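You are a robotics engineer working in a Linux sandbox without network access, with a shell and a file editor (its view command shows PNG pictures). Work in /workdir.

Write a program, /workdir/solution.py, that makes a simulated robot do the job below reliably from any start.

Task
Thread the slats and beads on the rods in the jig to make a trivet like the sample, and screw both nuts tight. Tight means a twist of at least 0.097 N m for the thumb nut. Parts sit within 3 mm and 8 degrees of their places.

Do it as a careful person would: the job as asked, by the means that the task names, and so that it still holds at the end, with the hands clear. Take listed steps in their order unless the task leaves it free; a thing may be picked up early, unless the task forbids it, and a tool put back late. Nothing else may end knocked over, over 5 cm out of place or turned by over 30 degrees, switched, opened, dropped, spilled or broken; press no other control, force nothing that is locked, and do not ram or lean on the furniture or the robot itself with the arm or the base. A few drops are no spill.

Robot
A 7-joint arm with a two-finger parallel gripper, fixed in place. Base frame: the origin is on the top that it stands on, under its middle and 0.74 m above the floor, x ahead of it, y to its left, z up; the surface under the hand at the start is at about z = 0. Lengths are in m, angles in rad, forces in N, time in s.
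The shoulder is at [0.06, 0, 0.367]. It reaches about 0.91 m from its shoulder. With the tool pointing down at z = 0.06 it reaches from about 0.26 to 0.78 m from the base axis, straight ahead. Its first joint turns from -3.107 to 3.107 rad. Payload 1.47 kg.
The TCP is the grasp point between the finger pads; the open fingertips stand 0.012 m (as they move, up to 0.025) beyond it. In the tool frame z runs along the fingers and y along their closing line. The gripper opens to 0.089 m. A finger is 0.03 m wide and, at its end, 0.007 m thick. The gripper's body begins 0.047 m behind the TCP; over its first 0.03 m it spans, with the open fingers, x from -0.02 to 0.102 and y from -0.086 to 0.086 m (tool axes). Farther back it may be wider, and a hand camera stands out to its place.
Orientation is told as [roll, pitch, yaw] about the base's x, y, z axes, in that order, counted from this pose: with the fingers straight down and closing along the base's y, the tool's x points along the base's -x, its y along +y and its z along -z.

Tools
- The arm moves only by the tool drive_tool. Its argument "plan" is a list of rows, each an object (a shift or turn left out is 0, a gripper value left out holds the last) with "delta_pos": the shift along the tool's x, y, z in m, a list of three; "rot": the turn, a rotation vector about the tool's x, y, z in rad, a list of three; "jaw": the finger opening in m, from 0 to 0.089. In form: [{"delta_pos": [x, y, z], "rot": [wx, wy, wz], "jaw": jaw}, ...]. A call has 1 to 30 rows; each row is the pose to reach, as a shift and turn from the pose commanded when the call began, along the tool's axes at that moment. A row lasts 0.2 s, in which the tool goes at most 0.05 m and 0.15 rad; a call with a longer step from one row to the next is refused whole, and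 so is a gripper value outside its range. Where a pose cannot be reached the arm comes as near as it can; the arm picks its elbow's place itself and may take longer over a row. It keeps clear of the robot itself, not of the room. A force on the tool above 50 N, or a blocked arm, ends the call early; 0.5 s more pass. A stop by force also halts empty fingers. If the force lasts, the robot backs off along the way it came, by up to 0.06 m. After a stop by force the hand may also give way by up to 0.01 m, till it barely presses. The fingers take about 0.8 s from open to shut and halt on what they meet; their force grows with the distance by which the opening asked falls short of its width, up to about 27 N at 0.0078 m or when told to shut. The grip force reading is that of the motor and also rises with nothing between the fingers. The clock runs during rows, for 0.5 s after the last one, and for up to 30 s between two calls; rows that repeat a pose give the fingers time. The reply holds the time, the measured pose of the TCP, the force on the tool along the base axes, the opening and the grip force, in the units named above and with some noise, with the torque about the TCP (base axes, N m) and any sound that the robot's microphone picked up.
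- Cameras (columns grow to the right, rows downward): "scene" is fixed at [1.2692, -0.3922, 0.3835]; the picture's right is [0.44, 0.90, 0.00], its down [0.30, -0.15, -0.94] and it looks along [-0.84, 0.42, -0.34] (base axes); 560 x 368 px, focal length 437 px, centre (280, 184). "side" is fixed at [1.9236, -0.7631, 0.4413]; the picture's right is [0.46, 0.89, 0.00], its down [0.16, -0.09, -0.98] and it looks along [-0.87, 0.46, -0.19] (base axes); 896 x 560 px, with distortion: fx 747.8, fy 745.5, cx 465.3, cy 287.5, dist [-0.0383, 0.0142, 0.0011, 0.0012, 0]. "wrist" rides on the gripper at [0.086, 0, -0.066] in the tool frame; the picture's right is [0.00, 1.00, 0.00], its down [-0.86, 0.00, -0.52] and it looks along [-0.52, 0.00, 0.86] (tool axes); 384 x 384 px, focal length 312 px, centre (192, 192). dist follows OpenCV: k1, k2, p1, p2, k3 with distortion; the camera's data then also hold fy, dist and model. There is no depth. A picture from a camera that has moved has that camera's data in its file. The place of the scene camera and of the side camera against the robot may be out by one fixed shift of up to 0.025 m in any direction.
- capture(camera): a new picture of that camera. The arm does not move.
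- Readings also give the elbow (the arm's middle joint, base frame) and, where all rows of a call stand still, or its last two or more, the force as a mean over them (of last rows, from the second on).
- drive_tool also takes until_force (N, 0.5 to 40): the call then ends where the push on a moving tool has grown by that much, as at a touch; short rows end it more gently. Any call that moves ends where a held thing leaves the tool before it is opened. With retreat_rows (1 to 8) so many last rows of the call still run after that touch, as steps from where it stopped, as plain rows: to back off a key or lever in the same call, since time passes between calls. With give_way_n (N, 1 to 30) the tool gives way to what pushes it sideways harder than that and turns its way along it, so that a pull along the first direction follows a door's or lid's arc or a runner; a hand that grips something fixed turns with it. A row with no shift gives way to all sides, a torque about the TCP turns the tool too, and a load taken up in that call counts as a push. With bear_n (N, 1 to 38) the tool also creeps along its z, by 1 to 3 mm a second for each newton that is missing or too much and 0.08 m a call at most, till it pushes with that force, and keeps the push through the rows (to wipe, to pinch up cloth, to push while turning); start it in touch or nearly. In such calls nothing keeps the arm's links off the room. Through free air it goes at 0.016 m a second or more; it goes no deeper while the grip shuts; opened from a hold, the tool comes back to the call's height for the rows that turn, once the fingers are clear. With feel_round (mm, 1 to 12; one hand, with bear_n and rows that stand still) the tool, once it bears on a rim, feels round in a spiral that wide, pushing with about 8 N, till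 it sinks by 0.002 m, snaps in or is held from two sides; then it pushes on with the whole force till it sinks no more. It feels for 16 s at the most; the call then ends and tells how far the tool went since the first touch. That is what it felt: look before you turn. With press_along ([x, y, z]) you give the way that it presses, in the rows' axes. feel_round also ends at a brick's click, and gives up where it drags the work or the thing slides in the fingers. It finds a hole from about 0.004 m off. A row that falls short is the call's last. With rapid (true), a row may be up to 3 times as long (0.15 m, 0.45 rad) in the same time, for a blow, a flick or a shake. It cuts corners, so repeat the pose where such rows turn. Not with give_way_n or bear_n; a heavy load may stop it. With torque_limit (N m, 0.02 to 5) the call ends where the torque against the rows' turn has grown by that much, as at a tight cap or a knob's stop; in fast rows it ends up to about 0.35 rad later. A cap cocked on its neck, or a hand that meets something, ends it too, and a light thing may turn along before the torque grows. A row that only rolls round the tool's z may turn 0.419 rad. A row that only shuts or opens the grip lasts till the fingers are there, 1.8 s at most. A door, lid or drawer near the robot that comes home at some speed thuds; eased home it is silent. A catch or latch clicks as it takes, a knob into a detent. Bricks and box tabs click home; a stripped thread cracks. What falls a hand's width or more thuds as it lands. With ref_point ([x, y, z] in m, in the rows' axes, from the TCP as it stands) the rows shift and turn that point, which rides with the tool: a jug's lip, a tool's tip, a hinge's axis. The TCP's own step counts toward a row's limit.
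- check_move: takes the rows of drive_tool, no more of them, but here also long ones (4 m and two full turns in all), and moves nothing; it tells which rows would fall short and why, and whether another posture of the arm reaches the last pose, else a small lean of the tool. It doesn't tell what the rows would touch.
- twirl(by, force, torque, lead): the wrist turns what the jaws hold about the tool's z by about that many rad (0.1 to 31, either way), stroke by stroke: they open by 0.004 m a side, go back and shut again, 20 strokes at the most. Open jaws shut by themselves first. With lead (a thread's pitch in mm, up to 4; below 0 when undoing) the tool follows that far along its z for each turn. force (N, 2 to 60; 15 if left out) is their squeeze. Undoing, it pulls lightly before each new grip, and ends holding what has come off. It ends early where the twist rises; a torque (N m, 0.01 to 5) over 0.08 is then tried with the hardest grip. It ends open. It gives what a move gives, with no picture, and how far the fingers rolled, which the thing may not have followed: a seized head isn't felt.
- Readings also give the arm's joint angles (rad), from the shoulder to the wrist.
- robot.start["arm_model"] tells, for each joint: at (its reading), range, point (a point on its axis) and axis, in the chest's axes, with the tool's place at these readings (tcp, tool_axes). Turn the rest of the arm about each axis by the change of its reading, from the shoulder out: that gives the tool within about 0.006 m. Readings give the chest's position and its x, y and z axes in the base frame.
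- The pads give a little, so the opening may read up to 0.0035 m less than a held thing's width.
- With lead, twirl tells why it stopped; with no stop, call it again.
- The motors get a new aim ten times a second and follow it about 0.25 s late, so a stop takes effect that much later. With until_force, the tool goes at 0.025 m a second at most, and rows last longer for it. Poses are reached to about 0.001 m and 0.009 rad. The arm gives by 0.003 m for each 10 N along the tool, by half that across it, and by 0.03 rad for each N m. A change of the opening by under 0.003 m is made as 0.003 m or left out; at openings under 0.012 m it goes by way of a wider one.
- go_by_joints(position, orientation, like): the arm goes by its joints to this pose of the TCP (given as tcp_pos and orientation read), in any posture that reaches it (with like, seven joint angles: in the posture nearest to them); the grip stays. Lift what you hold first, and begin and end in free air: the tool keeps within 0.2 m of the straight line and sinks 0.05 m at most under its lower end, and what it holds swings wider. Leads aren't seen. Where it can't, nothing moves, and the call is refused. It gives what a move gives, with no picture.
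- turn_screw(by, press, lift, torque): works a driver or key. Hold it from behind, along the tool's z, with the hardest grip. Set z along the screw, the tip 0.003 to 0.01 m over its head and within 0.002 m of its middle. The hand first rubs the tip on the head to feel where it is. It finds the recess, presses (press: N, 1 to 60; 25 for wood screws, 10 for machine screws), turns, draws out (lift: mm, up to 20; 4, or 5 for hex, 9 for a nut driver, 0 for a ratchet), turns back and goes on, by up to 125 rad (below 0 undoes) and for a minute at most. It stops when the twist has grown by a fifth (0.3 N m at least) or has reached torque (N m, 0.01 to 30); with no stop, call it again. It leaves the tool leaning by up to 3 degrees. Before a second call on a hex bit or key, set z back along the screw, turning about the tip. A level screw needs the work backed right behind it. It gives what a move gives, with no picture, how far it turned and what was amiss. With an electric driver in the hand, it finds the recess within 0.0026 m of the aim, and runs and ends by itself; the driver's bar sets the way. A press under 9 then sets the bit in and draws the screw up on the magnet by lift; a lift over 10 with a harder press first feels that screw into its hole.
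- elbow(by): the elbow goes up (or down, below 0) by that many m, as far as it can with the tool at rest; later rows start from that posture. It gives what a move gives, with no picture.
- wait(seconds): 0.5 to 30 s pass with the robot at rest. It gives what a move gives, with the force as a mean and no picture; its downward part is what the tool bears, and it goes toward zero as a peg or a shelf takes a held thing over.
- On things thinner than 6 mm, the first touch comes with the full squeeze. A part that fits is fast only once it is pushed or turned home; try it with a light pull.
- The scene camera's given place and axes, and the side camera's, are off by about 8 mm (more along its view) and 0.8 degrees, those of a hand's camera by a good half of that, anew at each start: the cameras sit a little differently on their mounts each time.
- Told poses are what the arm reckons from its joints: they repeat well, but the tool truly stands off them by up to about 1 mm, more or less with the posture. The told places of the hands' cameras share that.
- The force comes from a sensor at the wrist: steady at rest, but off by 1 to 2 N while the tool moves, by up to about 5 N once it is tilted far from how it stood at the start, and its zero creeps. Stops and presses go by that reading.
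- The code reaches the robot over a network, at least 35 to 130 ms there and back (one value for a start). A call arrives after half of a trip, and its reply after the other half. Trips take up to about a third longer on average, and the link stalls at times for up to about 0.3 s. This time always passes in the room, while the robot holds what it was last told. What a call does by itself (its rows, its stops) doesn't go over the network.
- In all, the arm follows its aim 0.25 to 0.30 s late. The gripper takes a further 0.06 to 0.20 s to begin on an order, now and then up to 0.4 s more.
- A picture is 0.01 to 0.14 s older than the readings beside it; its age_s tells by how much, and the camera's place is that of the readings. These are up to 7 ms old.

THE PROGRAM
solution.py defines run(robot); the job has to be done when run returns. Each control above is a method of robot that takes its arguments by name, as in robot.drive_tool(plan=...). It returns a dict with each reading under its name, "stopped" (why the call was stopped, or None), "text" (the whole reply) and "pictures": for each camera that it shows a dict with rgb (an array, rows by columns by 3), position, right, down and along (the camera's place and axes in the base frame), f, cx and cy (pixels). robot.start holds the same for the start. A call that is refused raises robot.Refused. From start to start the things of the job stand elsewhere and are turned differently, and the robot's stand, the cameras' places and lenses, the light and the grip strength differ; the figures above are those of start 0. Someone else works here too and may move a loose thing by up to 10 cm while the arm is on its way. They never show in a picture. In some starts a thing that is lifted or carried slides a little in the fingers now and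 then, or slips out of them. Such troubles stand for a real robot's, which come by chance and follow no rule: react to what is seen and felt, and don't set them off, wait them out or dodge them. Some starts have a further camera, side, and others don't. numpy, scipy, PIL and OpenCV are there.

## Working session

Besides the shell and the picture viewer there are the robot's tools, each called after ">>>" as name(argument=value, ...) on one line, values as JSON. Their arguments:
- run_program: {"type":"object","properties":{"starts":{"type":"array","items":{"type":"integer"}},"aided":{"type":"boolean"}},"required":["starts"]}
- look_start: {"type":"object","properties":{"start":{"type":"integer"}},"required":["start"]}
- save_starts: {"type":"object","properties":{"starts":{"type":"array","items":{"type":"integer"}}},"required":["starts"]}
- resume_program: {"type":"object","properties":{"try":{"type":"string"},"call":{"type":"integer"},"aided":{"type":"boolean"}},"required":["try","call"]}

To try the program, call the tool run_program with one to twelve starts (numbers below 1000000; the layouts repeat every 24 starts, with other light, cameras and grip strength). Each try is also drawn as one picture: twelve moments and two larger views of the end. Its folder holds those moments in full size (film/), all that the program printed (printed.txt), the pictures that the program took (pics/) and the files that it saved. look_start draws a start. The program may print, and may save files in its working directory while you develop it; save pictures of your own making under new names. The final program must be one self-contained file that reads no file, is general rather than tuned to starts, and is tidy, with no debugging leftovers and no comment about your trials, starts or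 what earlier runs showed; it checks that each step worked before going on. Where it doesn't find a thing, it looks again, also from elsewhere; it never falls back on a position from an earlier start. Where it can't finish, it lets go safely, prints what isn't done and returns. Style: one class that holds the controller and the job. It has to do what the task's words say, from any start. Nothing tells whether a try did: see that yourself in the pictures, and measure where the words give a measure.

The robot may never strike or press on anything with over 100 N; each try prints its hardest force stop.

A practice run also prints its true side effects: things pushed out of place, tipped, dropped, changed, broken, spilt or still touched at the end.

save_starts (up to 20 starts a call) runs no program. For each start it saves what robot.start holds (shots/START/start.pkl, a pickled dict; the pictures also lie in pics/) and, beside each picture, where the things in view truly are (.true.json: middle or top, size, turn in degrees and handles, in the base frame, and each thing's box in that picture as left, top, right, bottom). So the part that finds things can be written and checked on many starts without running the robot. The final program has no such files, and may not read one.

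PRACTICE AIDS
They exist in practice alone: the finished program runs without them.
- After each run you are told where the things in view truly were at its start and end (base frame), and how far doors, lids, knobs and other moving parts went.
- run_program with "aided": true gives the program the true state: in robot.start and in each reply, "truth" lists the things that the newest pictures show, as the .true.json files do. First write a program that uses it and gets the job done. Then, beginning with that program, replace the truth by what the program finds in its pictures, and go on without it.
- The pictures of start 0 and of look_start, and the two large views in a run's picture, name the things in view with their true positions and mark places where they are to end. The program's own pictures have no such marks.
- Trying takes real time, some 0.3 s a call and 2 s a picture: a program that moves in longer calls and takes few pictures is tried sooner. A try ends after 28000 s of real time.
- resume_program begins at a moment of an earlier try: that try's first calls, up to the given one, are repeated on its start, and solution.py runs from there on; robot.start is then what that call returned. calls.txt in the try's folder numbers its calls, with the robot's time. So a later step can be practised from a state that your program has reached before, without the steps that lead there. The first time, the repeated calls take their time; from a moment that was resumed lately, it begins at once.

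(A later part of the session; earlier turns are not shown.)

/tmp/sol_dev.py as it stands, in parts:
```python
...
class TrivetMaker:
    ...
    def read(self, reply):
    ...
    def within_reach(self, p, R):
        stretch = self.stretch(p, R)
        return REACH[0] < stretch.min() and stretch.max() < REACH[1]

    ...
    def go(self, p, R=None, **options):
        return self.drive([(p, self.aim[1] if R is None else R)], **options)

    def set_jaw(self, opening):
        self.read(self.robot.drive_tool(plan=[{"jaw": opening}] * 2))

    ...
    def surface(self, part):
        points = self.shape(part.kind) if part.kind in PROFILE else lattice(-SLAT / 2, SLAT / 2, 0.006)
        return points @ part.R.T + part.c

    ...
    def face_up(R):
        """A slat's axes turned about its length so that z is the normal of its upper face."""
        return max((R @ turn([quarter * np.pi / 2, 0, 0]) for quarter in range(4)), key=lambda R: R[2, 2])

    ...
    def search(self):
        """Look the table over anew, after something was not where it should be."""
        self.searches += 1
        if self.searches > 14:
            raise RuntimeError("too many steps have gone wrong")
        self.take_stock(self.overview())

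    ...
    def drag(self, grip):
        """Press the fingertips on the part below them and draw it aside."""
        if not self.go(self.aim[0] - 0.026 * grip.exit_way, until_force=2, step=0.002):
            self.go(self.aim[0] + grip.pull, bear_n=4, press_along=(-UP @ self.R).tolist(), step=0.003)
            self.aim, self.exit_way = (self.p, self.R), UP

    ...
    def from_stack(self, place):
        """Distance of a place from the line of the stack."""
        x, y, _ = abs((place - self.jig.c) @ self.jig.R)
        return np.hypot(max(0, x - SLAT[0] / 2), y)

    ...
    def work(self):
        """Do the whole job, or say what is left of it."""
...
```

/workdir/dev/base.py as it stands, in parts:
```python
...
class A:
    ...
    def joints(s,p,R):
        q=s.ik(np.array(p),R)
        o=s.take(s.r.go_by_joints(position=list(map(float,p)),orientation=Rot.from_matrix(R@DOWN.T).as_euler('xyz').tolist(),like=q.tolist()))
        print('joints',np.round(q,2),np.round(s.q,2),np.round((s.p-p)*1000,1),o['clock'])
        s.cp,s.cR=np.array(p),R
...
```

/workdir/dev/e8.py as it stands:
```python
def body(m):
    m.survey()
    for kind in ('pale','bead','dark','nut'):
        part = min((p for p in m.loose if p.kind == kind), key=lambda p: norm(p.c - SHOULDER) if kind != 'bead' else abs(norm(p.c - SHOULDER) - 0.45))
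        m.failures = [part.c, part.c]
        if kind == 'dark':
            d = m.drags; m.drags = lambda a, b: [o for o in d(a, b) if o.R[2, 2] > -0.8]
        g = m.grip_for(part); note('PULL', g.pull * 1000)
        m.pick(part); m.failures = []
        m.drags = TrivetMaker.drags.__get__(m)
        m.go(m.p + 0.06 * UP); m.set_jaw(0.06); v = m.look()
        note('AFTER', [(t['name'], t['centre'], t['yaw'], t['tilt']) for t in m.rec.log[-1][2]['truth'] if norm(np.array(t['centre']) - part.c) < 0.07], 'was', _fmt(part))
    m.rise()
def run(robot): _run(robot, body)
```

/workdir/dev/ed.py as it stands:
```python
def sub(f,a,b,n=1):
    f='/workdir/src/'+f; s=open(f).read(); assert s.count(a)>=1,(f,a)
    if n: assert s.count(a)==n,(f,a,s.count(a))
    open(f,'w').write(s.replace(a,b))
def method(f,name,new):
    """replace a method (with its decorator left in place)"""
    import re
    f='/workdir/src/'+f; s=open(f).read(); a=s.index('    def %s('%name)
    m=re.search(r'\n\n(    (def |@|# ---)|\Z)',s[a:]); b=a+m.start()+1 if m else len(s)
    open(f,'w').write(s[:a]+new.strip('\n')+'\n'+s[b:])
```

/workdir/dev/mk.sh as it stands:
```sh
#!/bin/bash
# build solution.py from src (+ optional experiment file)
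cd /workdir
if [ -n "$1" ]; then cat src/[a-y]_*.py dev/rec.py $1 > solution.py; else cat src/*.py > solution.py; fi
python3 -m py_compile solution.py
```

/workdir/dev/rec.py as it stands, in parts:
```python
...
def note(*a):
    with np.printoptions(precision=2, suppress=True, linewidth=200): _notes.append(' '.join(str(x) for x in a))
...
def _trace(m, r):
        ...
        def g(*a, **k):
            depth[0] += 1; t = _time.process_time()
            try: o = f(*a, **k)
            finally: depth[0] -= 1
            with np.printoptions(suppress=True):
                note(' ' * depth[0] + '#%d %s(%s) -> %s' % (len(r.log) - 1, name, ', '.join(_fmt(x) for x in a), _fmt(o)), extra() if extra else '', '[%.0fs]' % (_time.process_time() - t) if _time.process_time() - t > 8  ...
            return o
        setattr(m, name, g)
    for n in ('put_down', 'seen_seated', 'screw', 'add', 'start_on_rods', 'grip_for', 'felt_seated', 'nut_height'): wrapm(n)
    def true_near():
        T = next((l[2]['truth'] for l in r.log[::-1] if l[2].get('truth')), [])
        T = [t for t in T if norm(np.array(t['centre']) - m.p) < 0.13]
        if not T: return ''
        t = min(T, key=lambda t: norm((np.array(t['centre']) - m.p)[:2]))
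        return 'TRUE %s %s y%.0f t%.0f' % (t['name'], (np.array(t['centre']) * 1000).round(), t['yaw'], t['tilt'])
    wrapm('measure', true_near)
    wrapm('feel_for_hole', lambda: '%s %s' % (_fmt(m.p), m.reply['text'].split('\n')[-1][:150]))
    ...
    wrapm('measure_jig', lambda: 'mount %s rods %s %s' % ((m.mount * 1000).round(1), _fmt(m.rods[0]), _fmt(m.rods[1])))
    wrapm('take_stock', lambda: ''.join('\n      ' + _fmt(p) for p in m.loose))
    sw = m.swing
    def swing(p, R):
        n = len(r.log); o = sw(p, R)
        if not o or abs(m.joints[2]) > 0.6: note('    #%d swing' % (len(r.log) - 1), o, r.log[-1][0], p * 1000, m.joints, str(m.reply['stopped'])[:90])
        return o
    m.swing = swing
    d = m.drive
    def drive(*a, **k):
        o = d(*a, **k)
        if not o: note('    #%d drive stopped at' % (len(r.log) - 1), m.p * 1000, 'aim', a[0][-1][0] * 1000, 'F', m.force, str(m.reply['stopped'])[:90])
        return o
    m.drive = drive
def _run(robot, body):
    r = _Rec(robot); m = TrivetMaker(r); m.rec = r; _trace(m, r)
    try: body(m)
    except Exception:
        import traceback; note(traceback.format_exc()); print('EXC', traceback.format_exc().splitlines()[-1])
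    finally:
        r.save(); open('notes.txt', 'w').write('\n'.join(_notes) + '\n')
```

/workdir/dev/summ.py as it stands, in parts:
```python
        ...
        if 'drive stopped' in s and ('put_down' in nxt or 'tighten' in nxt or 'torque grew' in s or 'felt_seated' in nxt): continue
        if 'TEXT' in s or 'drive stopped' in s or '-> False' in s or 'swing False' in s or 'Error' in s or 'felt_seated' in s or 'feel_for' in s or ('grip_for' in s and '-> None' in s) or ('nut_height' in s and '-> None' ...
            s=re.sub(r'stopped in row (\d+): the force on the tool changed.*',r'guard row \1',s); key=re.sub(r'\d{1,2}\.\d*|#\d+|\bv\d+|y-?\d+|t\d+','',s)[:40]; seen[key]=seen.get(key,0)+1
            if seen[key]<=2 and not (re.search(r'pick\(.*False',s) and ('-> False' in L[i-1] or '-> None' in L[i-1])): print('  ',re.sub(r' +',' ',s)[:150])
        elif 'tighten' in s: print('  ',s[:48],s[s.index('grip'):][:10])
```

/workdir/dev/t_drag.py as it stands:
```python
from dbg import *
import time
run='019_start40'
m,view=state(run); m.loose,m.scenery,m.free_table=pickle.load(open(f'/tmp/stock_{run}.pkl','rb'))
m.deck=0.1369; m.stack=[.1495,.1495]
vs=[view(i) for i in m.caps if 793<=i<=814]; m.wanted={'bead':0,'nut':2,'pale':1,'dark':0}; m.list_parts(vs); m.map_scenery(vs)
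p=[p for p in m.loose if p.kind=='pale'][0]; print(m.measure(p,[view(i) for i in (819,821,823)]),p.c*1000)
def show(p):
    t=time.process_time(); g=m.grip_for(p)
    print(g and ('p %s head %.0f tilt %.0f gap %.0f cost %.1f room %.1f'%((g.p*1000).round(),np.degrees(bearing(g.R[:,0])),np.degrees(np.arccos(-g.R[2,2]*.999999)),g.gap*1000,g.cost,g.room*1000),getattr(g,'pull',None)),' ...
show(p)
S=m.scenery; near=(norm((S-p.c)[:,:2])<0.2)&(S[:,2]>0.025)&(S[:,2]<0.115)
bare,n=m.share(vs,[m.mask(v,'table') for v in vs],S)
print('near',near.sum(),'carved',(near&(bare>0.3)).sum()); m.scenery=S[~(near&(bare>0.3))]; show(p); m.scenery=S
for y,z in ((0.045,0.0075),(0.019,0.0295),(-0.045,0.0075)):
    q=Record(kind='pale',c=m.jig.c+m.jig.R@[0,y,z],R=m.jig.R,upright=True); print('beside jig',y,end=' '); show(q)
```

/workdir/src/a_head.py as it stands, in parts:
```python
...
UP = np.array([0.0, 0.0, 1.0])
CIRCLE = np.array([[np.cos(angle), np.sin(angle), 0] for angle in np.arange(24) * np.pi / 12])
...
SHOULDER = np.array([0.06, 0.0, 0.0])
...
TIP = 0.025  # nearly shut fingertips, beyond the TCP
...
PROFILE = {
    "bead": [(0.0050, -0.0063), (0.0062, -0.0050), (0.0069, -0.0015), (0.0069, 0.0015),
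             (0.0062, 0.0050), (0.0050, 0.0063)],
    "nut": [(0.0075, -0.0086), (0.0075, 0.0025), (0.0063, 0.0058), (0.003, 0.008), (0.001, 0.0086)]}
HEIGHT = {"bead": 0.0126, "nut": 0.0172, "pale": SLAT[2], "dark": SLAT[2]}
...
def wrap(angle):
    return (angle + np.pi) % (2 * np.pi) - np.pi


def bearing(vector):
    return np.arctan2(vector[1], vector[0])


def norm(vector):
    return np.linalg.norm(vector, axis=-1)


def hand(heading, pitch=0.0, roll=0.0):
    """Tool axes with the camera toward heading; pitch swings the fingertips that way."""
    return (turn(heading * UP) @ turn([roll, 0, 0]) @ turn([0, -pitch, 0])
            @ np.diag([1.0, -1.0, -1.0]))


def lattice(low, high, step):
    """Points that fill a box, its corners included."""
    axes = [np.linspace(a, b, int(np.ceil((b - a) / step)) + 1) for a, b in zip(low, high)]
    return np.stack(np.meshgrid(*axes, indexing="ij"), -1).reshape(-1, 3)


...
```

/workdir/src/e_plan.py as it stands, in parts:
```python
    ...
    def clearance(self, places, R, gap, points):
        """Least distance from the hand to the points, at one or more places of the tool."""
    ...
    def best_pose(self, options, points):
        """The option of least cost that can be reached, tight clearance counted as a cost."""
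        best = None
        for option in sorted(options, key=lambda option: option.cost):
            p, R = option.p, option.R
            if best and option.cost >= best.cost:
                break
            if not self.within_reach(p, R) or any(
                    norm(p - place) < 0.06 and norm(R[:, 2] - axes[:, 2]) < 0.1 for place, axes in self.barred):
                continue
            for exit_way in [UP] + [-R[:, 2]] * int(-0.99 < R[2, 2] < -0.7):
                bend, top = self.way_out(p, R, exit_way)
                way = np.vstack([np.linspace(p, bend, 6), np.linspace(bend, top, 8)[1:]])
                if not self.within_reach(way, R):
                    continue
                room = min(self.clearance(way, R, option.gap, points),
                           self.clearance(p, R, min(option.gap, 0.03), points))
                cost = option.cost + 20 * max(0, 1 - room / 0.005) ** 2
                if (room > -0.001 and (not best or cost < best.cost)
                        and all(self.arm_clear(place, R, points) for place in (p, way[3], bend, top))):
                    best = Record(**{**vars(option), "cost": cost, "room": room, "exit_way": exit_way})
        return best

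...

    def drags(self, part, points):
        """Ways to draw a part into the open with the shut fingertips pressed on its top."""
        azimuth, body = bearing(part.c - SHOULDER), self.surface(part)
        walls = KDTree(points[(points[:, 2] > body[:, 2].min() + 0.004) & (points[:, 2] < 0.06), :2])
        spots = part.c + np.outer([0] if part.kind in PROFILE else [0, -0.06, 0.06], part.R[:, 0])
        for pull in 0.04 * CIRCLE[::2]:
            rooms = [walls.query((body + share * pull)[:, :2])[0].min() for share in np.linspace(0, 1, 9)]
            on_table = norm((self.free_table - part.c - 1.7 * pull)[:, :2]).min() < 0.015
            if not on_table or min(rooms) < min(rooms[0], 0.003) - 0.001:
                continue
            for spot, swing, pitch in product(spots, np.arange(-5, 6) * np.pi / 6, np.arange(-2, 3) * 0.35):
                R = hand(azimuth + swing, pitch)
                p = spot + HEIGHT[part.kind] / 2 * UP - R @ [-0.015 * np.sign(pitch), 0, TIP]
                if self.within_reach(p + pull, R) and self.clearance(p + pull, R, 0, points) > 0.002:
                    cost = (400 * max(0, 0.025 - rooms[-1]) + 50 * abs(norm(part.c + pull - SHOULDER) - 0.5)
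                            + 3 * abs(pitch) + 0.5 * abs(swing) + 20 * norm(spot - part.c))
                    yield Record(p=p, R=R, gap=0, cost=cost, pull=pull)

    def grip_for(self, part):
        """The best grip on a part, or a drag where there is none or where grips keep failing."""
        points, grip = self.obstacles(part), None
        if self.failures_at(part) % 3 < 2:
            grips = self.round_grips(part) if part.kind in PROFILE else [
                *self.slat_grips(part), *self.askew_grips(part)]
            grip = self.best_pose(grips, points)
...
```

>>> run_program(starts=[25,44], aided=true)

```text
start 25: the program ran to its end; ended at 200 s after 125 calls; force stops 0; side effects: none; picture: runs/020_start25/film.png
truly, at the start (base frame, m): black bead middle [0.389, -0.2, 0.006], turned -42.0 degrees; black bead middle [0.304, -0.259, 0.006], turned 152.0 degrees; pale slat middle [0.761, -0.263, 0.008], turned 4.0 degrees; black bead middle [0.441, -0.188, 0.006], turned -135.0 degrees; black bead middle [0.393, 0.066, 0.006], turned 100.0 degrees; dark slat middle [0.773, 0.105, 0.008], turned -18.0 degrees; black bead middle [0.337, 0.072, 0.006], turned 82.0 degrees; black bead middle [0.39, -0.006, 0.006], turned -20.0 degrees; pale slat middle [0.62, -0.166, 0.008], turned 101.0 degrees; black bead middle [0.349, -0.114, 0.006], turned -112.0 degrees; black bead middle [0.502, 0.097, 0.006], turned 152.0 degrees; dark slat middle [0.827, 0.013, 0.015], turned -10.0 degrees; black bead middle [0.182, -0.284, 0.006], turned -90.0 degrees; black bead middle [0.301, -0.022, 0.018], turned 20.0 degrees; pale slat middle [0.603, 0.064, 0.008], turned 91.0 degrees; thumb nut middle [0.492, -0.027, 0.009], turned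 68.0 degrees
truly, at the end (base frame, m): black bead middle [0.389, -0.2, 0.006], turned -42.0 degrees; black bead middle [0.304, -0.259, 0.006], turned 152.0 degrees; pale slat middle [0.761, -0.263, 0.008], turned 4.0 degrees; black bead middle [0.441, -0.188, 0.006], turned -135.0 degrees; black bead middle [0.393, 0.066, 0.006], turned 100.0 degrees; dark slat middle [0.731, 0.105, 0.008], turned -18.0 degrees; black bead middle [0.337, 0.072, 0.006], turned 82.0 degrees; black bead middle [0.39, -0.006, 0.006], turned -20.0 degrees; pale slat middle [0.62, -0.166, 0.008], turned 101.0 degrees; black bead middle [0.349, -0.114, 0.006], turned -112.0 degrees; black bead middle [0.526, 0.097, 0.006], turned 152.0 degrees; dark slat middle [0.827, 0.013, 0.015], turned -10.0 degrees; black bead middle [0.182, -0.284, 0.006], turned -90.0 degrees; black bead middle [0.301, -0.022, 0.018], turned 20.0 degrees; pale slat middle [0.566, 0.064, 0.008], turned 90.0 degrees; thumb nut middle [0.494, -0.024, 0.009], turned 68.0 degrees

start 44: the program ran to its end; ended at 195 s after 126 calls; force stops 0; side effects: none; picture: runs/020_start44/film.png
truly, at the start (base frame, m): black bead middle [0.328, -0.065, 0.018], turned 34.0 degrees; black bead middle [0.516, 0.143, 0.006], turned -109.0 degrees; pale slat middle [0.846, -0.071, 0.018], turned 8.0 degrees; black bead middle [0.494, -0.224, 0.006], turned 122.0 degrees; black bead middle [0.302, 0.051, 0.006], turned -107.0 degrees; dark slat middle [0.651, 0.08, 0.008], turned -16.0 degrees; black bead middle [0.633, -0.136, 0.006], turned 133.0 degrees; black bead middle [0.624, -0.2, 0.006], turned 36.0 degrees; pale slat middle [0.639, 0.234, 0.008], turned 148.0 degrees; black bead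 middle [0.491, 0.084, 0.006], turned 11.0 degrees; black bead middle [0.222, -0.173, 0.018], turned 23.0 degrees; dark slat middle [0.702, -0.05, 0.008], turned -98.0 degrees; black bead middle [0.53, 0.062, 0.006], turned 130.0 degrees; black bead middle [0.293, -0.057, 0.018], turned -107.0 degrees; pale slat middle [0.511, -0.119, 0.008], turned -170.0 degrees; thumb nut middle [0.191, -0.216, 0.009], turned -179.0 degrees
truly, at the end (base frame, m): black bead middle [0.328, -0.065, 0.018], turned 34.0 degrees; black bead middle [0.516, 0.143, 0.006], turned -109.0 degrees; pale slat middle [0.846, -0.071, 0.018], turned 8.0 degrees; black bead middle [0.494, -0.224, 0.006], turned 122.0 degrees; black bead middle [0.302, 0.051, 0.006], turned -107.0 degrees; dark slat middle [0.612, 0.081, 0.008], turned -16.0 degrees; black bead middle [0.633, -0.136, 0.006], turned 133.0 degrees; black bead middle [0.624, -0.2, 0.006], turned 36.0 degrees; pale slat middle [0.639, 0.234, 0.008], turned 148.0 degrees; black bead middle [0.516, 0.097, 0.006], turned 11.0 degrees; black bead middle [0.222, -0.173, 0.018], turned 23.0 degrees; dark slat middle [0.702, -0.05, 0.008], turned -98.0 degrees; black bead middle [0.53, 0.062, 0.006], turned 130.0 degrees; black bead middle [0.293, -0.057, 0.018], turned -107.0 degrees; pale slat middle [0.513, -0.155, 0.008], turned -165.0 degrees; thumb nut middle [0.201, -0.22, 0.009], turned -178.0 degrees
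```

```bash
cd /workdir/dev; python3 - <<'E'
from ed import *
method('e_plan.py','drags','''
    def drags(self, part, points):
        """Ways to draw a part into the open with the shut fingertips pressed on its top."""
        azimuth, body = bearing(part.c - SHOULDER), self.surface(part)
        walls = KDTree(points[(points[:, 2] > body[:, 2].min() + 0.004) & (points[:, 2] < 0.06), :2])
        spots = [part.c]
        if part.kind not in PROFILE:
            spots = lattice([-0.06, -0.004, 0], [0.06, 0.004, 0], 0.06) @ self.face_up(part.R).T + part.c
            spots = [*spots, part.c]
        leans = [(0, 0), *product((-0.7, -0.35, 0.35, 0.7), [0]), *product([0], (-0.7, -0.35, 0.35, 0.7))]
        for pull in 0.04 * CIRCLE[::2]:
            rooms = [walls.query((body + share * pull)[:, :2])[0].min() for share in np.linspace(0, 1, 9)]
            on_table = norm((self.free_table - part.c - 1.7 * pull)[:, :2]).min() < 0.015
            if not on_table or min(rooms) < min(rooms[0], 0.003) - 0.001:
                continue
            for spot, swing, (pitch, roll) in product(spots, np.arange(12) * np.pi / 6, leans):
                R = hand(bearing(part.R[:, 0]) + swing, pitch, roll)
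                edge = [-0.015 * np.sign(pitch), 0.007 * np.sign(roll), TIP]
                turning = abs(wrap(bearing(R[:, 0]) - azimuth))
                cost = (400 * max(0, 0.025 - rooms[-1]) + 50 * abs(norm(part.c + pull - SHOULDER) - 0.5)
                        + 3 * abs(pitch + roll) + 0.5 * turning + 20 * norm(spot - part.c))
                if turning < 2.7:
                    yield Record(p=spot + HEIGHT[part.kind] / 2 * UP - R @ edge, R=R, gap=0, cost=cost, pull=pull)
''')
sub('e_plan.py','''                way = np.vstack([np.linspace(p, bend, 6), np.linspace(bend, top, 8)[1:]])
                if not self.within_reach(way, R):
                    continue
                room = min(self.clearance(way, R, option.gap, points),
                           self.clearance(p, R, min(option.gap, 0.03), points))
''','''                way = np.vstack([np.linspace(p, bend, 6), np.linspace(bend, top, 8)[1:],
                                 p + getattr(option, "pull", 0)])
                if not self.within_reach(way, R):
                    continue
                room = self.clearance(way, R, option.gap, points)
                if option.gap > 0.032:
                    room = min(room, self.clearance(p, R, 0.03, points))
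''')
E
cd ..; dev/mk.sh dev/e8.py; cd dev; python3 - <<'E'
from dbg import *
for roll in (0.7,-0.7):
    R=hand(0.3,0,roll); print(roll,[(y,round((R@[0,y,TIP])[2],4)) for y in (-0.007,0.007)])
R=hand(0.3,0.7,0); print([(x,round((R@[x,0,TIP])[2],4)) for x in (-0.015,0.015)])
E
python3 t_drag.py
```

```text
0.7 [(-0.007, np.float64(-0.0146)), (0.007, np.float64(-0.0236))]
-0.7 [(-0.007, np.float64(-0.0236)), (0.007, np.float64(-0.0146))]
[(-0.015, np.float64(-0.0288)), (0.015, np.float64(-0.0095))]
True [347.62 773.68   7.5 ]
('p [306. 723.  39.] head 16 tilt 40 gap 0 cost 21.9 room 3.6', array([ 0.02, -0.03,  0.  ])) 3s
near 240 carved 38
('p [306. 723.  39.] head 16 tilt 40 gap 0 cost 21.9 room 3.6', array([ 0.02, -0.03,  0.  ])) 3s
beside jig 0.045 ('p [384. 438.  39.] head 45 tilt 40 gap 0 cost 3.3 room 4.6', array([-0.04,  0.  ,  0.  ])) 31s
beside jig 0.019 ('p [402. 419.  61.] head 45 tilt 40 gap 0 cost 3.0 room 5.0', array([-0.04,  0.  ,  0.  ])) 95s
beside jig -0.045 ('p [468. 353.  39.] head 45 tilt 40 gap 0 cost 3.0 room 4.6', array([-0.  , -0.04,  0.  ])) 32s
```

```bash
cd /workdir/dev; cat > e9.py <<'E'
def body(m):
    rng = np.random.default_rng(int(m.robot.start['pictures']['wrist']['rgb'].sum()))
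    drive, pick, plan, count = m.drive, m.pick, [None], [0]
    def slip():
        note('    #%d INJECT' % (len(m.rec.log) - 1), plan[0], m.held.kind, m.p * 1000); plan[0] = None
        m.set_jaw(m.gap + 0.008); m.robot.wait(seconds=0.5); m.set_jaw(0); m.reply['stopped'] = 'injected'; m.aim = (m.p, m.R)
        return False
    def pick2(part):
        o = pick(part); plan[0] = None
        if o and count[0] < 5:
            late = m.deck > 0.13 and part.kind in PROFILE
            if rng.random() < (0.45 if late else 0.2):
                count[0] += 1
                plan[0] = str(rng.choice(['deck', 'tip', 'lateral'], p=[.5, .25, .25]) if late else rng.choice(['carry', 'aside', 'lateral', 'tip'], p=[.2, .3, .35, .15]))
        return o
    def drive2(way, **k):
        if m.held and plan[0]:
            to_rods = m.from_stack(way[-1][0]) < 0.005 and len(way) == 1
            if plan[0] in ('carry', 'aside') and len(way) > 3:
                drive(way[:rng.integers(1, len(way)) if plan[0] == 'carry' else len(way)], **k); return slip()
            if to_rods and plan[0] == 'lateral':
                t = 1 - rng.random() ** 2 * 0.6; drive([(m.p + t * (way[0][0] - m.p), way[0][1])]); return slip()
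            if to_rods and plan[0] == 'tip' and k:
                drive(way, **k); return slip()
            if to_rods and plan[0] == 'deck':
                q = m.jig.c + rng.choice([-0.025, -0.01, 0.02, 0.068]) * m.jig.R[:, 0]; R = way[0][1]
                drive([(np.r_[q[:2], way[0][0][2]], R)]); drive([(q + (m.deck + 0.028) * UP, R)], until_force=3); slip(); m.go(m.p + 0.0 * UP); return False
        return drive(way, **k)
    m.drive, m.pick = drive2, pick2
    m.work()
def run(robot): _run(robot, body)
E
sed -i "s/for n in ('put_down', 'seen_seated'/for n in ('drag', 'list_strays', 'put_down', 'seen_seated'/" rec.py
python3 - <<'E'
s=open('/workdir/dev/rec.py').read()
s=s.replace("    d = m.drive\n","""    ca = m.carry
    def carry(*a):
        o = ca(*a)
        if not o or abs(m.joints[2]) > 0.4: note('    #%d carry' % (len(r.log) - 1), o, a[0] * 1000, m.joints)
        return o
    m.carry = carry
    d = m.drive
""")
open('/workdir/dev/rec.py','w').write(s)
s=open('/workdir/dev/summ.py').read()
s=s.replace("if 'TEXT' in s or","if 'INJECT' in s or 'drag(' in s or 'list_strays' in s or 'TEXT' in s or")
s=s.replace("print('  ',s[:48],s[s.index('grip'):][:10])","print('   tighten',re.search(r'-> (\\S+)',s)[1],s[s.index('grip'):][:10])")
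s=s.replace("if seen[key]<=2 and not","if 'start_on_rods' in s and re.search('INJECT|left the tool|carry False',' '.join(L[i-3:i])): continue\n            if (seen[key]<=2 or 'INJECT' in s) and not")
open('/workdir/dev/summ.py','w').write(s)
E
cd ..; dev/mk.sh dev/e9.py
```

```text
(no output)
```

>>> run_program(starts=[26,40,46,27,29,31,36,37,38,39], aided=true)

```text
start 26: the program ran to its end; ended at 1634 s after 1099 calls; force stops 0; side effects: none; picture: runs/021_start26/film.png
truly, at the start (base frame, m): black bead middle [0.359, -0.273, 0.006], turned 168.0 degrees; black bead middle [0.213, -0.074, 0.006], turned -117.0 degrees; pale slat middle [0.653, -0.258, 0.008], turned -160.0 degrees; black bead middle [0.557, 0.013, 0.006], turned -4.0 degrees; black bead middle [0.221, -0.138, 0.006], turned -31.0 degrees; dark slat middle [0.713, 0.095, 0.008], turned -23.0 degrees; black bead middle [0.745, -0.1, 0.006], turned 0.0 degrees; black bead middle [0.504, -0.278, 0.006], turned -34.0 degrees; pale slat middle [0.855, -0.044, 0.016], turned 19.0 degrees; black bead middle [0.459, -0.183, 0.006], turned 86.0 degrees; black bead middle [0.426, 0.03, 0.006], turned 150.0 degrees; dark slat middle [0.855, 0.104, 0.008], turned -87.0 degrees; black bead middle [0.501, -0.172, 0.006], turned 84.0 degrees; black bead middle [0.39, -0.121, 0.018], turned 102.0 degrees; pale slat middle [0.662, 0.001, 0.008], turned 162.0 degrees; thumb nut middle [0.415, 0.067, 0.009], turned 122.0 degrees
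truly, at the end (base frame, m): black bead middle [0.627, -0.073, 0.116], turned -158.0 degrees; black bead middle [0.532, -0.072, 0.143], turned -95.0 degrees; pale slat middle [0.58, -0.073, 0.102], turned 180.0 degrees; black bead middle [0.627, -0.072, 0.033], turned -108.0 degrees; black bead middle [0.627, -0.073, 0.143], turned 22.0 degrees; dark slat middle [0.58, -0.072, 0.075], turned 0.0 degrees; black bead middle [0.531, -0.072, 0.033], turned 53.0 degrees; black bead middle [0.532, -0.072, 0.116], turned 20.0 degrees; pale slat middle [0.58, -0.073, 0.157], turned 0.0 degrees; black bead middle [0.627, -0.073, 0.061], turned 118.0 degrees; black bead middle [0.627, -0.072, 0.088], turned 161.0 degrees; dark slat middle [0.58, -0.073, 0.13], turned 180.0 degrees; black bead middle [0.532, -0.072, 0.061], turned 135.0 degrees; black bead middle [0.532, -0.072, 0.088], turned 113.0 degrees; pale slat middle [0.58, -0.072, 0.047], turned 179.0 degrees; thumb nut middle [0.532, -0.072, 0.173], turned 14.0 degrees
The trivet is built and both nuts are tight.

start 40: the program ran to its end; ended at 1546 s after 999 calls; force stops 0; side effects: tv oil was pushed out of place; picture: runs/021_start40/film.png
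truly, at the start (base frame, m): black bead middle [0.207, 0.102, 0.006], turned 138.0 degrees; black bead middle [0.643, 0.358, 0.006], turned -169.0 degrees; pale slat middle [0.376, 0.732, 0.008], turned 34.0 degrees; black bead middle [0.249, 0.372, 0.006], turned 13.0 degrees; black bead middle [0.261, 0.429, 0.006], turned 22.0 degrees; dark slat middle [0.696, 0.455, 0.008], turned -56.0 degrees; black bead middle [0.389, 0.085, 0.006], turned 163.0 degrees; black bead middle [0.198, 0.202, 0.018], turned 99.0 degrees; pale slat middle [0.551, 0.408, 0.008], turned 38.0 degrees; black bead middle [0.203, 0.392, 0.006], turned -155.0 degrees; black bead middle [0.37, 0.264, 0.006], turned 178.0 degrees; dark slat middle [0.457, 0.649, 0.008], turned -95.0 degrees; black bead middle [0.597, 0.321, 0.006], turned -78.0 degrees; black bead middle [0.146, 0.245, 0.006], turned -121.0 degrees; pale slat middle [0.31, 0.573, 0.008], turned -8.0 degrees; thumb nut middle [0.461, 0.248, 0.009], turned -92.0 degrees
truly, at the end (base frame, m): black bead middle [0.46, 0.428, 0.143], turned 170.0 degrees; black bead middle [0.46, 0.429, 0.088], turned -152.0 degrees; pale slat middle [0.426, 0.394, 0.157], turned 45.0 degrees; black bead middle [0.46, 0.429, 0.033], turned -18.0 degrees; black bead middle [0.392, 0.361, 0.061], turned 5.0 degrees; dark slat middle [0.426, 0.395, 0.075], turned -135.0 degrees; black bead middle [0.392, 0.361, 0.143], turned -28.0 degrees; black bead middle [0.392, 0.361, 0.116], turned 111.0 degrees; pale slat middle [0.426, 0.395, 0.047], turned 45.0 degrees; black bead middle [0.392, 0.361, 0.088], turned 175.0 degrees; black bead middle [0.392, 0.361, 0.033], turned -172.0 degrees; dark slat middle [0.426, 0.395, 0.13], turned -135.0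 degrees; black bead middle [0.46, 0.429, 0.061], turned -45.0 degrees; black bead middle [0.459, 0.428, 0.116], turned -60.0 degrees; pale slat middle [0.426, 0.395, 0.102], turned 45.0 degrees; thumb nut middle [0.392, 0.361, 0.173], turned -171.0 degrees
The trivet is built and both nuts are tight.

start 46: the program ran to its end; ended at 1846 s after 1146 calls; force stops 0; side effects: none; picture: runs/021_start46/film.png
truly, at the start (base frame, m): black bead middle [0.528, 0.102, 0.006], turned -161.0 degrees; black bead middle [0.331, 0.023, 0.018], turned 119.0 degrees; pale slat middle [0.661, 0.128, 0.008], turned 14.0 degrees; black bead middle [0.344, 0.133, 0.006], turned -76.0 degrees; black bead middle [0.573, -0.078, 0.006], turned -45.0 degrees; dark slat middle [0.885, -0.106, 0.016], turned 137.0 degrees; black bead middle [0.389, 0.178, 0.006], turned -41.0 degrees; black bead middle [0.517, -0.046, 0.006], turned 36.0 degrees; pale slat middle [0.532, -0.144, 0.008], turned 160.0 degrees; black bead middle [0.338, -0.155, 0.006], turned 75.0 degrees; black bead middle [0.231, 0.025, 0.006], turned 145.0 degrees; dark slat middle [0.724, -0.104, 0.008], turned 79.0 degrees; black bead middle [0.232, -0.147, 0.006], turned -35.0 degrees; black bead middle [0.436, 0.122, 0.006], turned 17.0 degrees; pale slat middle [0.795, 0.255, 0.008], turned 103.0 degrees; thumb nut middle [0.249, -0.048, 0.009], turned 23.0 degrees
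truly, at the end (base frame, m): black bead middle [0.628, 0.028, 0.033], turned -89.0 degrees; black bead middle [0.532, 0.028, 0.088], turned 99.0 degrees; pale slat middle [0.58, 0.028, 0.047], turned 0.0 degrees; black bead middle [0.533, 0.028, 0.116], turned -113.0 degrees; black bead middle [0.533, 0.028, 0.061], turned -32.0 degrees; dark slat middle [0.581, 0.028, 0.13], turned 180.0 degrees; black bead middle [0.628, 0.028, 0.088], turned -57.0 degrees; black bead middle [0.533, 0.028, 0.033], turned 27.0 degrees; pale slat middle [0.58, 0.028, 0.102], turned 179.0 degrees; black bead middle [0.628, 0.028, 0.116], turned 112.0 degrees; black bead middle [0.628, 0.028, 0.143], turned 136.0 degrees; dark slat middle [0.58, 0.028, 0.075], turned -1.0 degrees; black bead middle [0.533, 0.028, 0.143], turned 7.0 degrees; black bead middle [0.629, 0.028, 0.061], turned -30.0 degrees; pale slat middle [0.58, 0.027, 0.157], turned 0.0 degrees; thumb nut middle [0.628, 0.028, 0.173], turned -60.0 degrees
The trivet is built and both nuts are tight.

start 27: the program ran to its end; ended at 1746 s after 1149 calls; force stops 0; side effects: none; picture: runs/021_start27/film.png
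truly, at the start (base frame, m): black bead middle [0.36, 0.145, 0.006], turned -17.0 degrees; black bead middle [0.422, 0.046, 0.006], turned 70.0 degrees; pale slat middle [0.782, -0.217, 0.008], turned 7.0 degrees; black bead middle [0.428, -0.211, 0.006], turned 147.0 degrees; black bead middle [0.08, -0.195, 0.006], turned 11.0 degrees; dark slat middle [0.738, 0.038, 0.018], turned 152.0 degrees; black bead middle [0.464, 0.137, 0.006], turned 178.0 degrees; black bead middle [0.559, -0.148, 0.006], turned 51.0 degrees; pale slat middle [0.717, -0.155, 0.018], turned 173.0 degrees; black bead middle [0.287, -0.2, 0.006], turned -26.0 degrees; black bead middle [0.605, -0.104, 0.006], turned 121.0 degrees; dark slat middle [0.719, 0.209, 0.008], turned -27.0 degrees; black bead middle [0.264, 0.087, 0.006], turned 6.0 degrees; black bead middle [0.44, -0.134, 0.006], turned 40.0 degrees; pale slat middle [0.56, 0.23, 0.008], turned 64.0 degrees; thumb nut middle [0.565, 0.027, 0.009], turned 48.0 degrees
truly, at the end (base frame, m): black bead middle [0.528, -0.022, 0.088], turned -39.0 degrees; black bead middle [0.432, -0.022, 0.033], turned 57.0 degrees; pale slat middle [0.48, -0.023, 0.157], turned 0.0 degrees; black bead middle [0.528, -0.023, 0.116], turned 180.0 degrees; black bead middle [0.528, -0.023, 0.143], turned 99.0 degrees; dark slat middle [0.48, -0.022, 0.075], turned 180.0 degrees; black bead middle [0.432, -0.022, 0.088], turned 152.0 degrees; black bead middle [0.528, -0.022, 0.061], turned 52.0 degrees; pale slat middle [0.48, -0.022, 0.047], turned 180.0 degrees; black bead middle [0.432, -0.022, 0.143], turned 24.0 degrees; black bead middle [0.528, -0.022, 0.033], turned 119.0 degrees; dark slat middle [0.48, -0.022, 0.13], turned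 0.0 degrees; black bead middle [0.433, -0.022, 0.116], turned -22.0 degrees; black bead middle [0.432, -0.022, 0.061], turned 95.0 degrees; pale slat middle [0.481, -0.022, 0.102], turned 0.0 degrees; thumb nut middle [0.528, -0.022, 0.173], turned -118.0 degrees
The trivet is built and both nuts are tight.

start 29: the program ran to its end; ended at 1677 s after 1127 calls; force stops 0; side effects: none; picture: runs/021_start29/film.png
truly, at the start (base frame, m): black bead middle [0.301, 0.055, 0.006], turned -121.0 degrees; black bead middle [0.492, -0.171, 0.006], turned 137.0 degrees; pale slat middle [0.739, -0.085, 0.016], turned -3.0 degrees; black bead middle [0.659, -0.129, 0.006], turned 100.0 degrees; black bead middle [0.462, 0.112, 0.006], turned 34.0 degrees; dark slat middle [0.754, -0.208, 0.008], turned 146.0 degrees; black bead middle [0.182, -0.216, 0.006], turned 126.0 degrees; black bead middle [0.445, -0.202, 0.006], turned 173.0 degrees; pale slat middle [0.597, 0.017, 0.008], turned 12.0 degrees; black bead middle [0.439, -0.136, 0.006], turned 162.0 degrees; black bead middle [0.258, -0.252, 0.006], turned -83.0 degrees; dark slat middle [0.848, 0.143, 0.008], turned -126.0 degrees; black bead middle [0.527, -0.157, 0.006], turned 89.0 degrees; black bead middle [0.339, 0.021, 0.006], turned -171.0 degrees; pale slat middle [0.621, 0.143, 0.008], turned -66.0 degrees; thumb nut middle [0.393, 0.067, 0.009], turned 3.0 degrees
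truly, at the end (base frame, m): black bead middle [0.578, -0.073, 0.116], turned -24.0 degrees; black bead middle [0.482, -0.072, 0.061], turned 119.0 degrees; pale slat middle [0.53, -0.072, 0.102], turned 0.0 degrees; black bead middle [0.482, -0.072, 0.033], turned 105.0 degrees; black bead middle [0.482, -0.072, 0.116], turned -2.0 degrees; dark slat middle [0.53, -0.072, 0.075], turned 180.0 degrees; black bead middle [0.578, -0.072, 0.143], turned -169.0 degrees; black bead middle [0.578, -0.072, 0.061], turned -149.0 degrees; pale slat middle [0.53, -0.072, 0.047], turned 0.0 degrees; black bead middle [0.482, -0.072, 0.088], turned -64.0 degrees; black bead middle [0.482, -0.072, 0.143], turned -23.0 degrees; dark slat middle [0.53, -0.072, 0.13], turned 180.0 degrees; black bead middle [0.578, -0.073, 0.033], turned 90.0 degrees; black bead middle [0.578, -0.072, 0.088], turned -165.0 degrees; pale slat middle [0.53, -0.073, 0.157], turned 0.0 degrees; thumb nut middle [0.578, -0.072, 0.173], turned -72.0 degrees
The trivet is built and both nuts are tight.

start 31: the program ran to its end; ended at 1459 s after 979 calls; force stops 0; side effects: none; picture: runs/021_start31/film.png
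truly, at the start (base frame, m): black bead middle [0.431, -0.22, 0.006], turned 26.0 degrees; black bead middle [0.463, -0.163, 0.006], turned -30.0 degrees; pale slat middle [0.838, -0.048, 0.016], turned -7.0 degrees; black bead middle [0.476, 0.084, 0.006], turned -155.0 degrees; black bead middle [0.368, -0.138, 0.006], turned 81.0 degrees; dark slat middle [0.587, -0.165, 0.008], turned 13.0 degrees; black bead middle [0.406, -0.103, 0.006], turned 8.0 degrees; black bead middle [0.348, 0.061, 0.006], turned -155.0 degrees; pale slat middle [0.68, -0.232, 0.008], turned 167.0 degrees; black bead middle [0.412, 0.143, 0.006], turned -143.0 degrees; black bead middle [0.414, 0.053, 0.006], turned -119.0 degrees; dark slat middle [0.733, 0.169, 0.008], turned 93.0 degrees; black bead middle [0.289, 0.087, 0.006], turned -31.0 degrees; black bead middle [0.339, -0.203, 0.006], turned -12.0 degrees; pale slat middle [0.584, 0.069, 0.008], turned -35.0 degrees; thumb nut middle [0.206, -0.214, 0.009], turned -37.0 degrees
truly, at the end (base frame, m): black bead middle [0.527, -0.023, 0.143], turned 60.0 degrees; black bead middle [0.527, -0.022, 0.088], turned -23.0 degrees; pale slat middle [0.48, -0.023, 0.157], turned 0.0 degrees; black bead middle [0.528, -0.022, 0.061], turned -167.0 degrees; black bead middle [0.432, -0.022, 0.088], turned -164.0 degrees; dark slat middle [0.48, -0.022, 0.075], turned 0.0 degrees; black bead middle [0.528, -0.022, 0.033], turned 5.0 degrees; black bead middle [0.432, -0.022, 0.061], turned -149.0 degrees; pale slat middle [0.48, -0.022, 0.102], turned 180.0 degrees; black bead middle [0.527, -0.022, 0.116], turned -157.0 degrees; black bead middle [0.431, -0.022, 0.033], turned -82.0 degrees; dark slat middle [0.48, -0.022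, 0.13], turned 0.0 degrees; black bead middle [0.432, -0.022, 0.116], turned -55.0 degrees; black bead middle [0.432, -0.022, 0.143], turned 22.0 degrees; pale slat middle [0.48, -0.022, 0.047], turned 0.0 degrees; thumb nut middle [0.528, -0.022, 0.173], turned -72.0 degrees
The trivet is built and both nuts are tight.

start 36: the program ran to its end; ended at 1682 s after 1074 calls; force stops 0; side effects: none; picture: runs/021_start36/film.png
truly, at the start (base frame, m): black bead middle [0.406, -0.399, 0.006], turned 161.0 degrees; black bead middle [0.441, -0.438, 0.006], turned -172.0 degrees; pale slat middle [0.318, -0.408, 0.008], turned -35.0 degrees; black bead middle [0.259, 0.001, 0.006], turned -6.0 degrees; black bead middle [0.493, -0.235, 0.006], turned 147.0 degrees; dark slat middle [0.64, -0.268, 0.008], turned 127.0 degrees; black bead middle [0.43, -0.135, 0.006], turned -121.0 degrees; black bead middle [0.48, -0.46, 0.006], turned -81.0 degrees; pale slat middle [0.545, -0.574, 0.013], turned -23.0 degrees; black bead middle [0.32, -0.297, 0.006], turned 55.0 degrees; black bead middle [0.545, -0.406, 0.006], turned 174.0 degrees; dark slat middle [0.658, -0.475, 0.018], turned 115.0 degrees; black bead middle [0.393, -0.36, 0.006], turned -138.0 degrees; black bead middle [0.424, -0.088, 0.006], turned 152.0 degrees; pale slat middle [0.742, -0.254, 0.008], turned -45.0 degrees; thumb nut middle [0.254, -0.309, 0.009], turned -40.0 degrees
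truly, at the end (base frame, m): black bead middle [0.499, -0.318, 0.088], turned 173.0 degrees; black bead middle [0.431, -0.25, 0.116], turned -88.0 degrees; pale slat middle [0.465, -0.284, 0.047], turned -45.0 degrees; black bead middle [0.499, -0.318, 0.143], turned -58.0 degrees; black bead middle [0.432, -0.25, 0.033], turned 80.0 degrees; dark slat middle [0.465, -0.284, 0.075], turned 135.0 degrees; black bead middle [0.431, -0.25, 0.061], turned -154.0 degrees; black bead middle [0.499, -0.318, 0.116], turned -71.0 degrees; pale slat middle [0.465, -0.284, 0.102], turned -45.0 degrees; black bead middle [0.431, -0.25, 0.088], turned 68.0 degrees; black bead middle [0.499, -0.318, 0.033], turned 169.0 degrees; dark slat middle [0.465, -0.284, 0.13], turned 135.0 degrees; black bead middle [0.499, -0.318, 0.061], turned 161.0 degrees; black bead middle [0.431, -0.251, 0.143], turned 112.0 degrees; pale slat middle [0.465, -0.284, 0.157], turned -45.0 degrees; thumb nut middle [0.499, -0.318, 0.173], turned -86.0 degrees
The trivet is built and both nuts are tight.

start 37: the program ran to its end; ended at 1761 s after 1108 calls; force stops 0; side effects: none; picture: runs/021_start37/film.png
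truly, at the start (base frame, m): black bead middle [0.231, -0.094, 0.018], turned 54.0 degrees; black bead middle [0.539, 0.062, 0.006], turned 98.0 degrees; pale slat middle [0.569, -0.181, 0.008], turned 153.0 degrees; black bead middle [0.423, 0.066, 0.006], turned -176.0 degrees; black bead middle [0.298, -0.202, 0.006], turned -72.0 degrees; dark slat middle [0.872, -0.132, 0.016], turned 158.0 degrees; black bead middle [0.335, 0.141, 0.006], turned -53.0 degrees; black bead middle [0.227, 0.144, 0.006], turned 156.0 degrees; pale slat middle [0.72, -0.063, 0.017], turned -4.0 degrees; black bead middle [0.397, -0.097, 0.006], turned -134.0 degrees; black bead middle [0.456, 0.051, 0.006], turned -28.0 degrees; dark slat middle [0.799, 0.212, 0.008], turned 58.0 degrees; black bead middle [0.343, -0.078, 0.018], turned -91.0 degrees; black bead middle [0.309, -0.068, 0.018], turned 117.0 degrees; pale slat middle [0.505, 0.172, 0.008], turned 134.0 degrees; thumb nut middle [0.466, -0.149, 0.009], turned -97.0 degrees
truly, at the end (base frame, m): black bead middle [0.578, -0.023, 0.116], turned 50.0 degrees; black bead middle [0.483, -0.022, 0.088], turned 8.0 degrees; pale slat middle [0.53, -0.022, 0.102], turned 180.0 degrees; black bead middle [0.578, -0.022, 0.033], turned 151.0 degrees; black bead middle [0.483, -0.022, 0.143], turned -23.0 degrees; dark slat middle [0.53, -0.022, 0.075], turned 180.0 degrees; black bead middle [0.482, -0.022, 0.116], turned -76.0 degrees; black bead middle [0.578, -0.022, 0.143], turned 111.0 degrees; pale slat middle [0.53, -0.022, 0.047], turned -1.0 degrees; black bead middle [0.482, -0.022, 0.061], turned -131.0 degrees; black bead middle [0.482, -0.022, 0.033], turned -2.0 degrees; dark slat middle [0.53, -0.022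, 0.13], turned 0.0 degrees; black bead middle [0.578, -0.022, 0.061], turned -68.0 degrees; black bead middle [0.578, -0.022, 0.088], turned 122.0 degrees; pale slat middle [0.53, -0.023, 0.157], turned 180.0 degrees; thumb nut middle [0.578, -0.022, 0.173], turned -116.0 degrees
The trivet is built and both nuts are tight.

start 38: the program ran to its end; ended at 72 s after 53 calls; force stops 0; side effects: none; picture: runs/021_start38/film.png
truly, at the start (base frame, m): black bead middle [0.373, -0.022, 0.006], turned -173.0 degrees; black bead middle [0.355, -0.125, 0.006], turned -138.0 degrees; pale slat middle [0.676, -0.199, 0.008], turned 24.0 degrees; black bead middle [0.509, 0.091, 0.006], turned -68.0 degrees; black bead middle [0.423, 0.087, 0.006], turned 154.0 degrees; dark slat middle [0.736, -0.097, 0.008], turned -28.0 degrees; black bead middle [0.257, -0.225, 0.006], turned -176.0 degrees; black bead middle [0.485, -0.098, 0.006], turned -162.0 degrees; pale slat middle [0.646, 0.155, 0.008], turned 150.0 degrees; black bead middle [0.297, -0.084, 0.018], turned 139.0 degrees; black bead middle [0.54, -0.076, 0.006], turned -51.0 degrees; dark slat middle [0.821, 0.037, 0.018], turned -155.0 degrees; black bead middle [0.582, 0.071, 0.006], turned 134.0 degrees; black bead middle [0.396, -0.044, 0.006], turned -25.0 degrees; pale slat middle [0.774, 0.197, 0.008], turned -99.0 degrees; thumb nut middle [0.391, -0.13, 0.009], turned -113.0 degrees
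truly, at the end (base frame, m): black bead middle [0.373, -0.022, 0.006], turned -173.0 degrees; black bead middle [0.355, -0.125, 0.006], turned -138.0 degrees; pale slat middle [0.676, -0.199, 0.008], turned 24.0 degrees; black bead middle [0.509, 0.091, 0.006], turned -68.0 degrees; black bead middle [0.423, 0.087, 0.006], turned 154.0 degrees; dark slat middle [0.736, -0.097, 0.008], turned -28.0 degrees; black bead middle [0.257, -0.225, 0.006], turned -176.0 degrees; black bead middle [0.485, -0.098, 0.006], turned -162.0 degrees; pale slat middle [0.646, 0.155, 0.008], turned 150.0 degrees; black bead middle [0.297, -0.084, 0.018], turned 139.0 degrees; black bead middle [0.54, -0.076, 0.006], turned -51.0 degrees; dark slat middle [0.821, 0.037, 0.018], turned -155.0 degrees; black bead middle [0.582, 0.071, 0.006], turned 134.0 degrees; black bead middle [0.396, -0.044, 0.006], turned -25.0 degrees; pale slat middle [0.774, 0.197, 0.008], turned -99.0 degrees; thumb nut middle [0.391, -0.13, 0.009], turned -113.0 degrees
Not finished: the rods were not found on the jig. Still to be fitted: 10 x bead, 2 x nut, 3 x pale, 2 x dark.

start 39: the program ran to its end; ended at 1597 s after 1027 calls; force stops 0; side effects: none; picture: runs/021_start39/film.png
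truly, at the start (base frame, m): black bead middle [0.038, -0.231, 0.006], turned -81.0 degrees; black bead middle [0.055, -0.306, 0.006], turned -56.0 degrees; pale slat middle [0.342, -0.481, 0.008], turned -44.0 degrees; black bead middle [0.308, -0.525, 0.006], turned 147.0 degrees; black bead middle [0.439, -0.125, 0.006], turned 67.0 degrees; dark slat middle [0.337, -0.392, 0.008], turned -44.0 degrees; black bead middle [0.197, -0.408, 0.006], turned 3.0 degrees; black bead middle [0.194, -0.178, 0.018], turned 22.0 degrees; pale slat middle [0.47, -0.676, 0.014], turned -171.0 degrees; black bead middle [0.276, -0.061, 0.006], turned -76.0 degrees; black bead middle [0.263, -0.39, 0.006], turned 1.0 degrees; dark slat middle [0.543, -0.339, 0.008], turned 159.0 degrees; black bead middle [0.106, -0.318, 0.006], turned 115.0 degrees; black bead middle [0.43, -0.275, 0.006], turned 158.0 degrees; pale slat middle [0.701, -0.367, 0.008], turned 29.0 degrees; thumb nut middle [0.096, -0.192, 0.009], turned -75.0 degrees
truly, at the end (base frame, m): black bead middle [0.428, -0.389, 0.143], turned -37.0 degrees; black bead middle [0.36, -0.321, 0.143], turned -36.0 degrees; pale slat middle [0.394, -0.354, 0.047], turned -45.0 degrees; black bead middle [0.428, -0.388, 0.061], turned 162.0 degrees; black bead middle [0.428, -0.388, 0.088], turned 30.0 degrees; dark slat middle [0.395, -0.355, 0.075], turned -45.0 degrees; black bead middle [0.36, -0.321, 0.061], turned 44.0 degrees; black bead middle [0.36, -0.321, 0.088], turned 27.0 degrees; pale slat middle [0.394, -0.355, 0.157], turned 135.0 degrees; black bead middle [0.428, -0.389, 0.116], turned -112.0 degrees; black bead middle [0.36, -0.32, 0.033], turned 51.0 degrees; dark slat middle [0.395, -0.355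, 0.13], turned 135.0 degrees; black bead middle [0.36, -0.321, 0.116], turned 158.0 degrees; black bead middle [0.428, -0.388, 0.033], turned -135.0 degrees; pale slat middle [0.394, -0.355, 0.102], turned -45.0 degrees; thumb nut middle [0.428, -0.389, 0.173], turned -166.0 degrees
The trivet is built and both nuts are tight.
```

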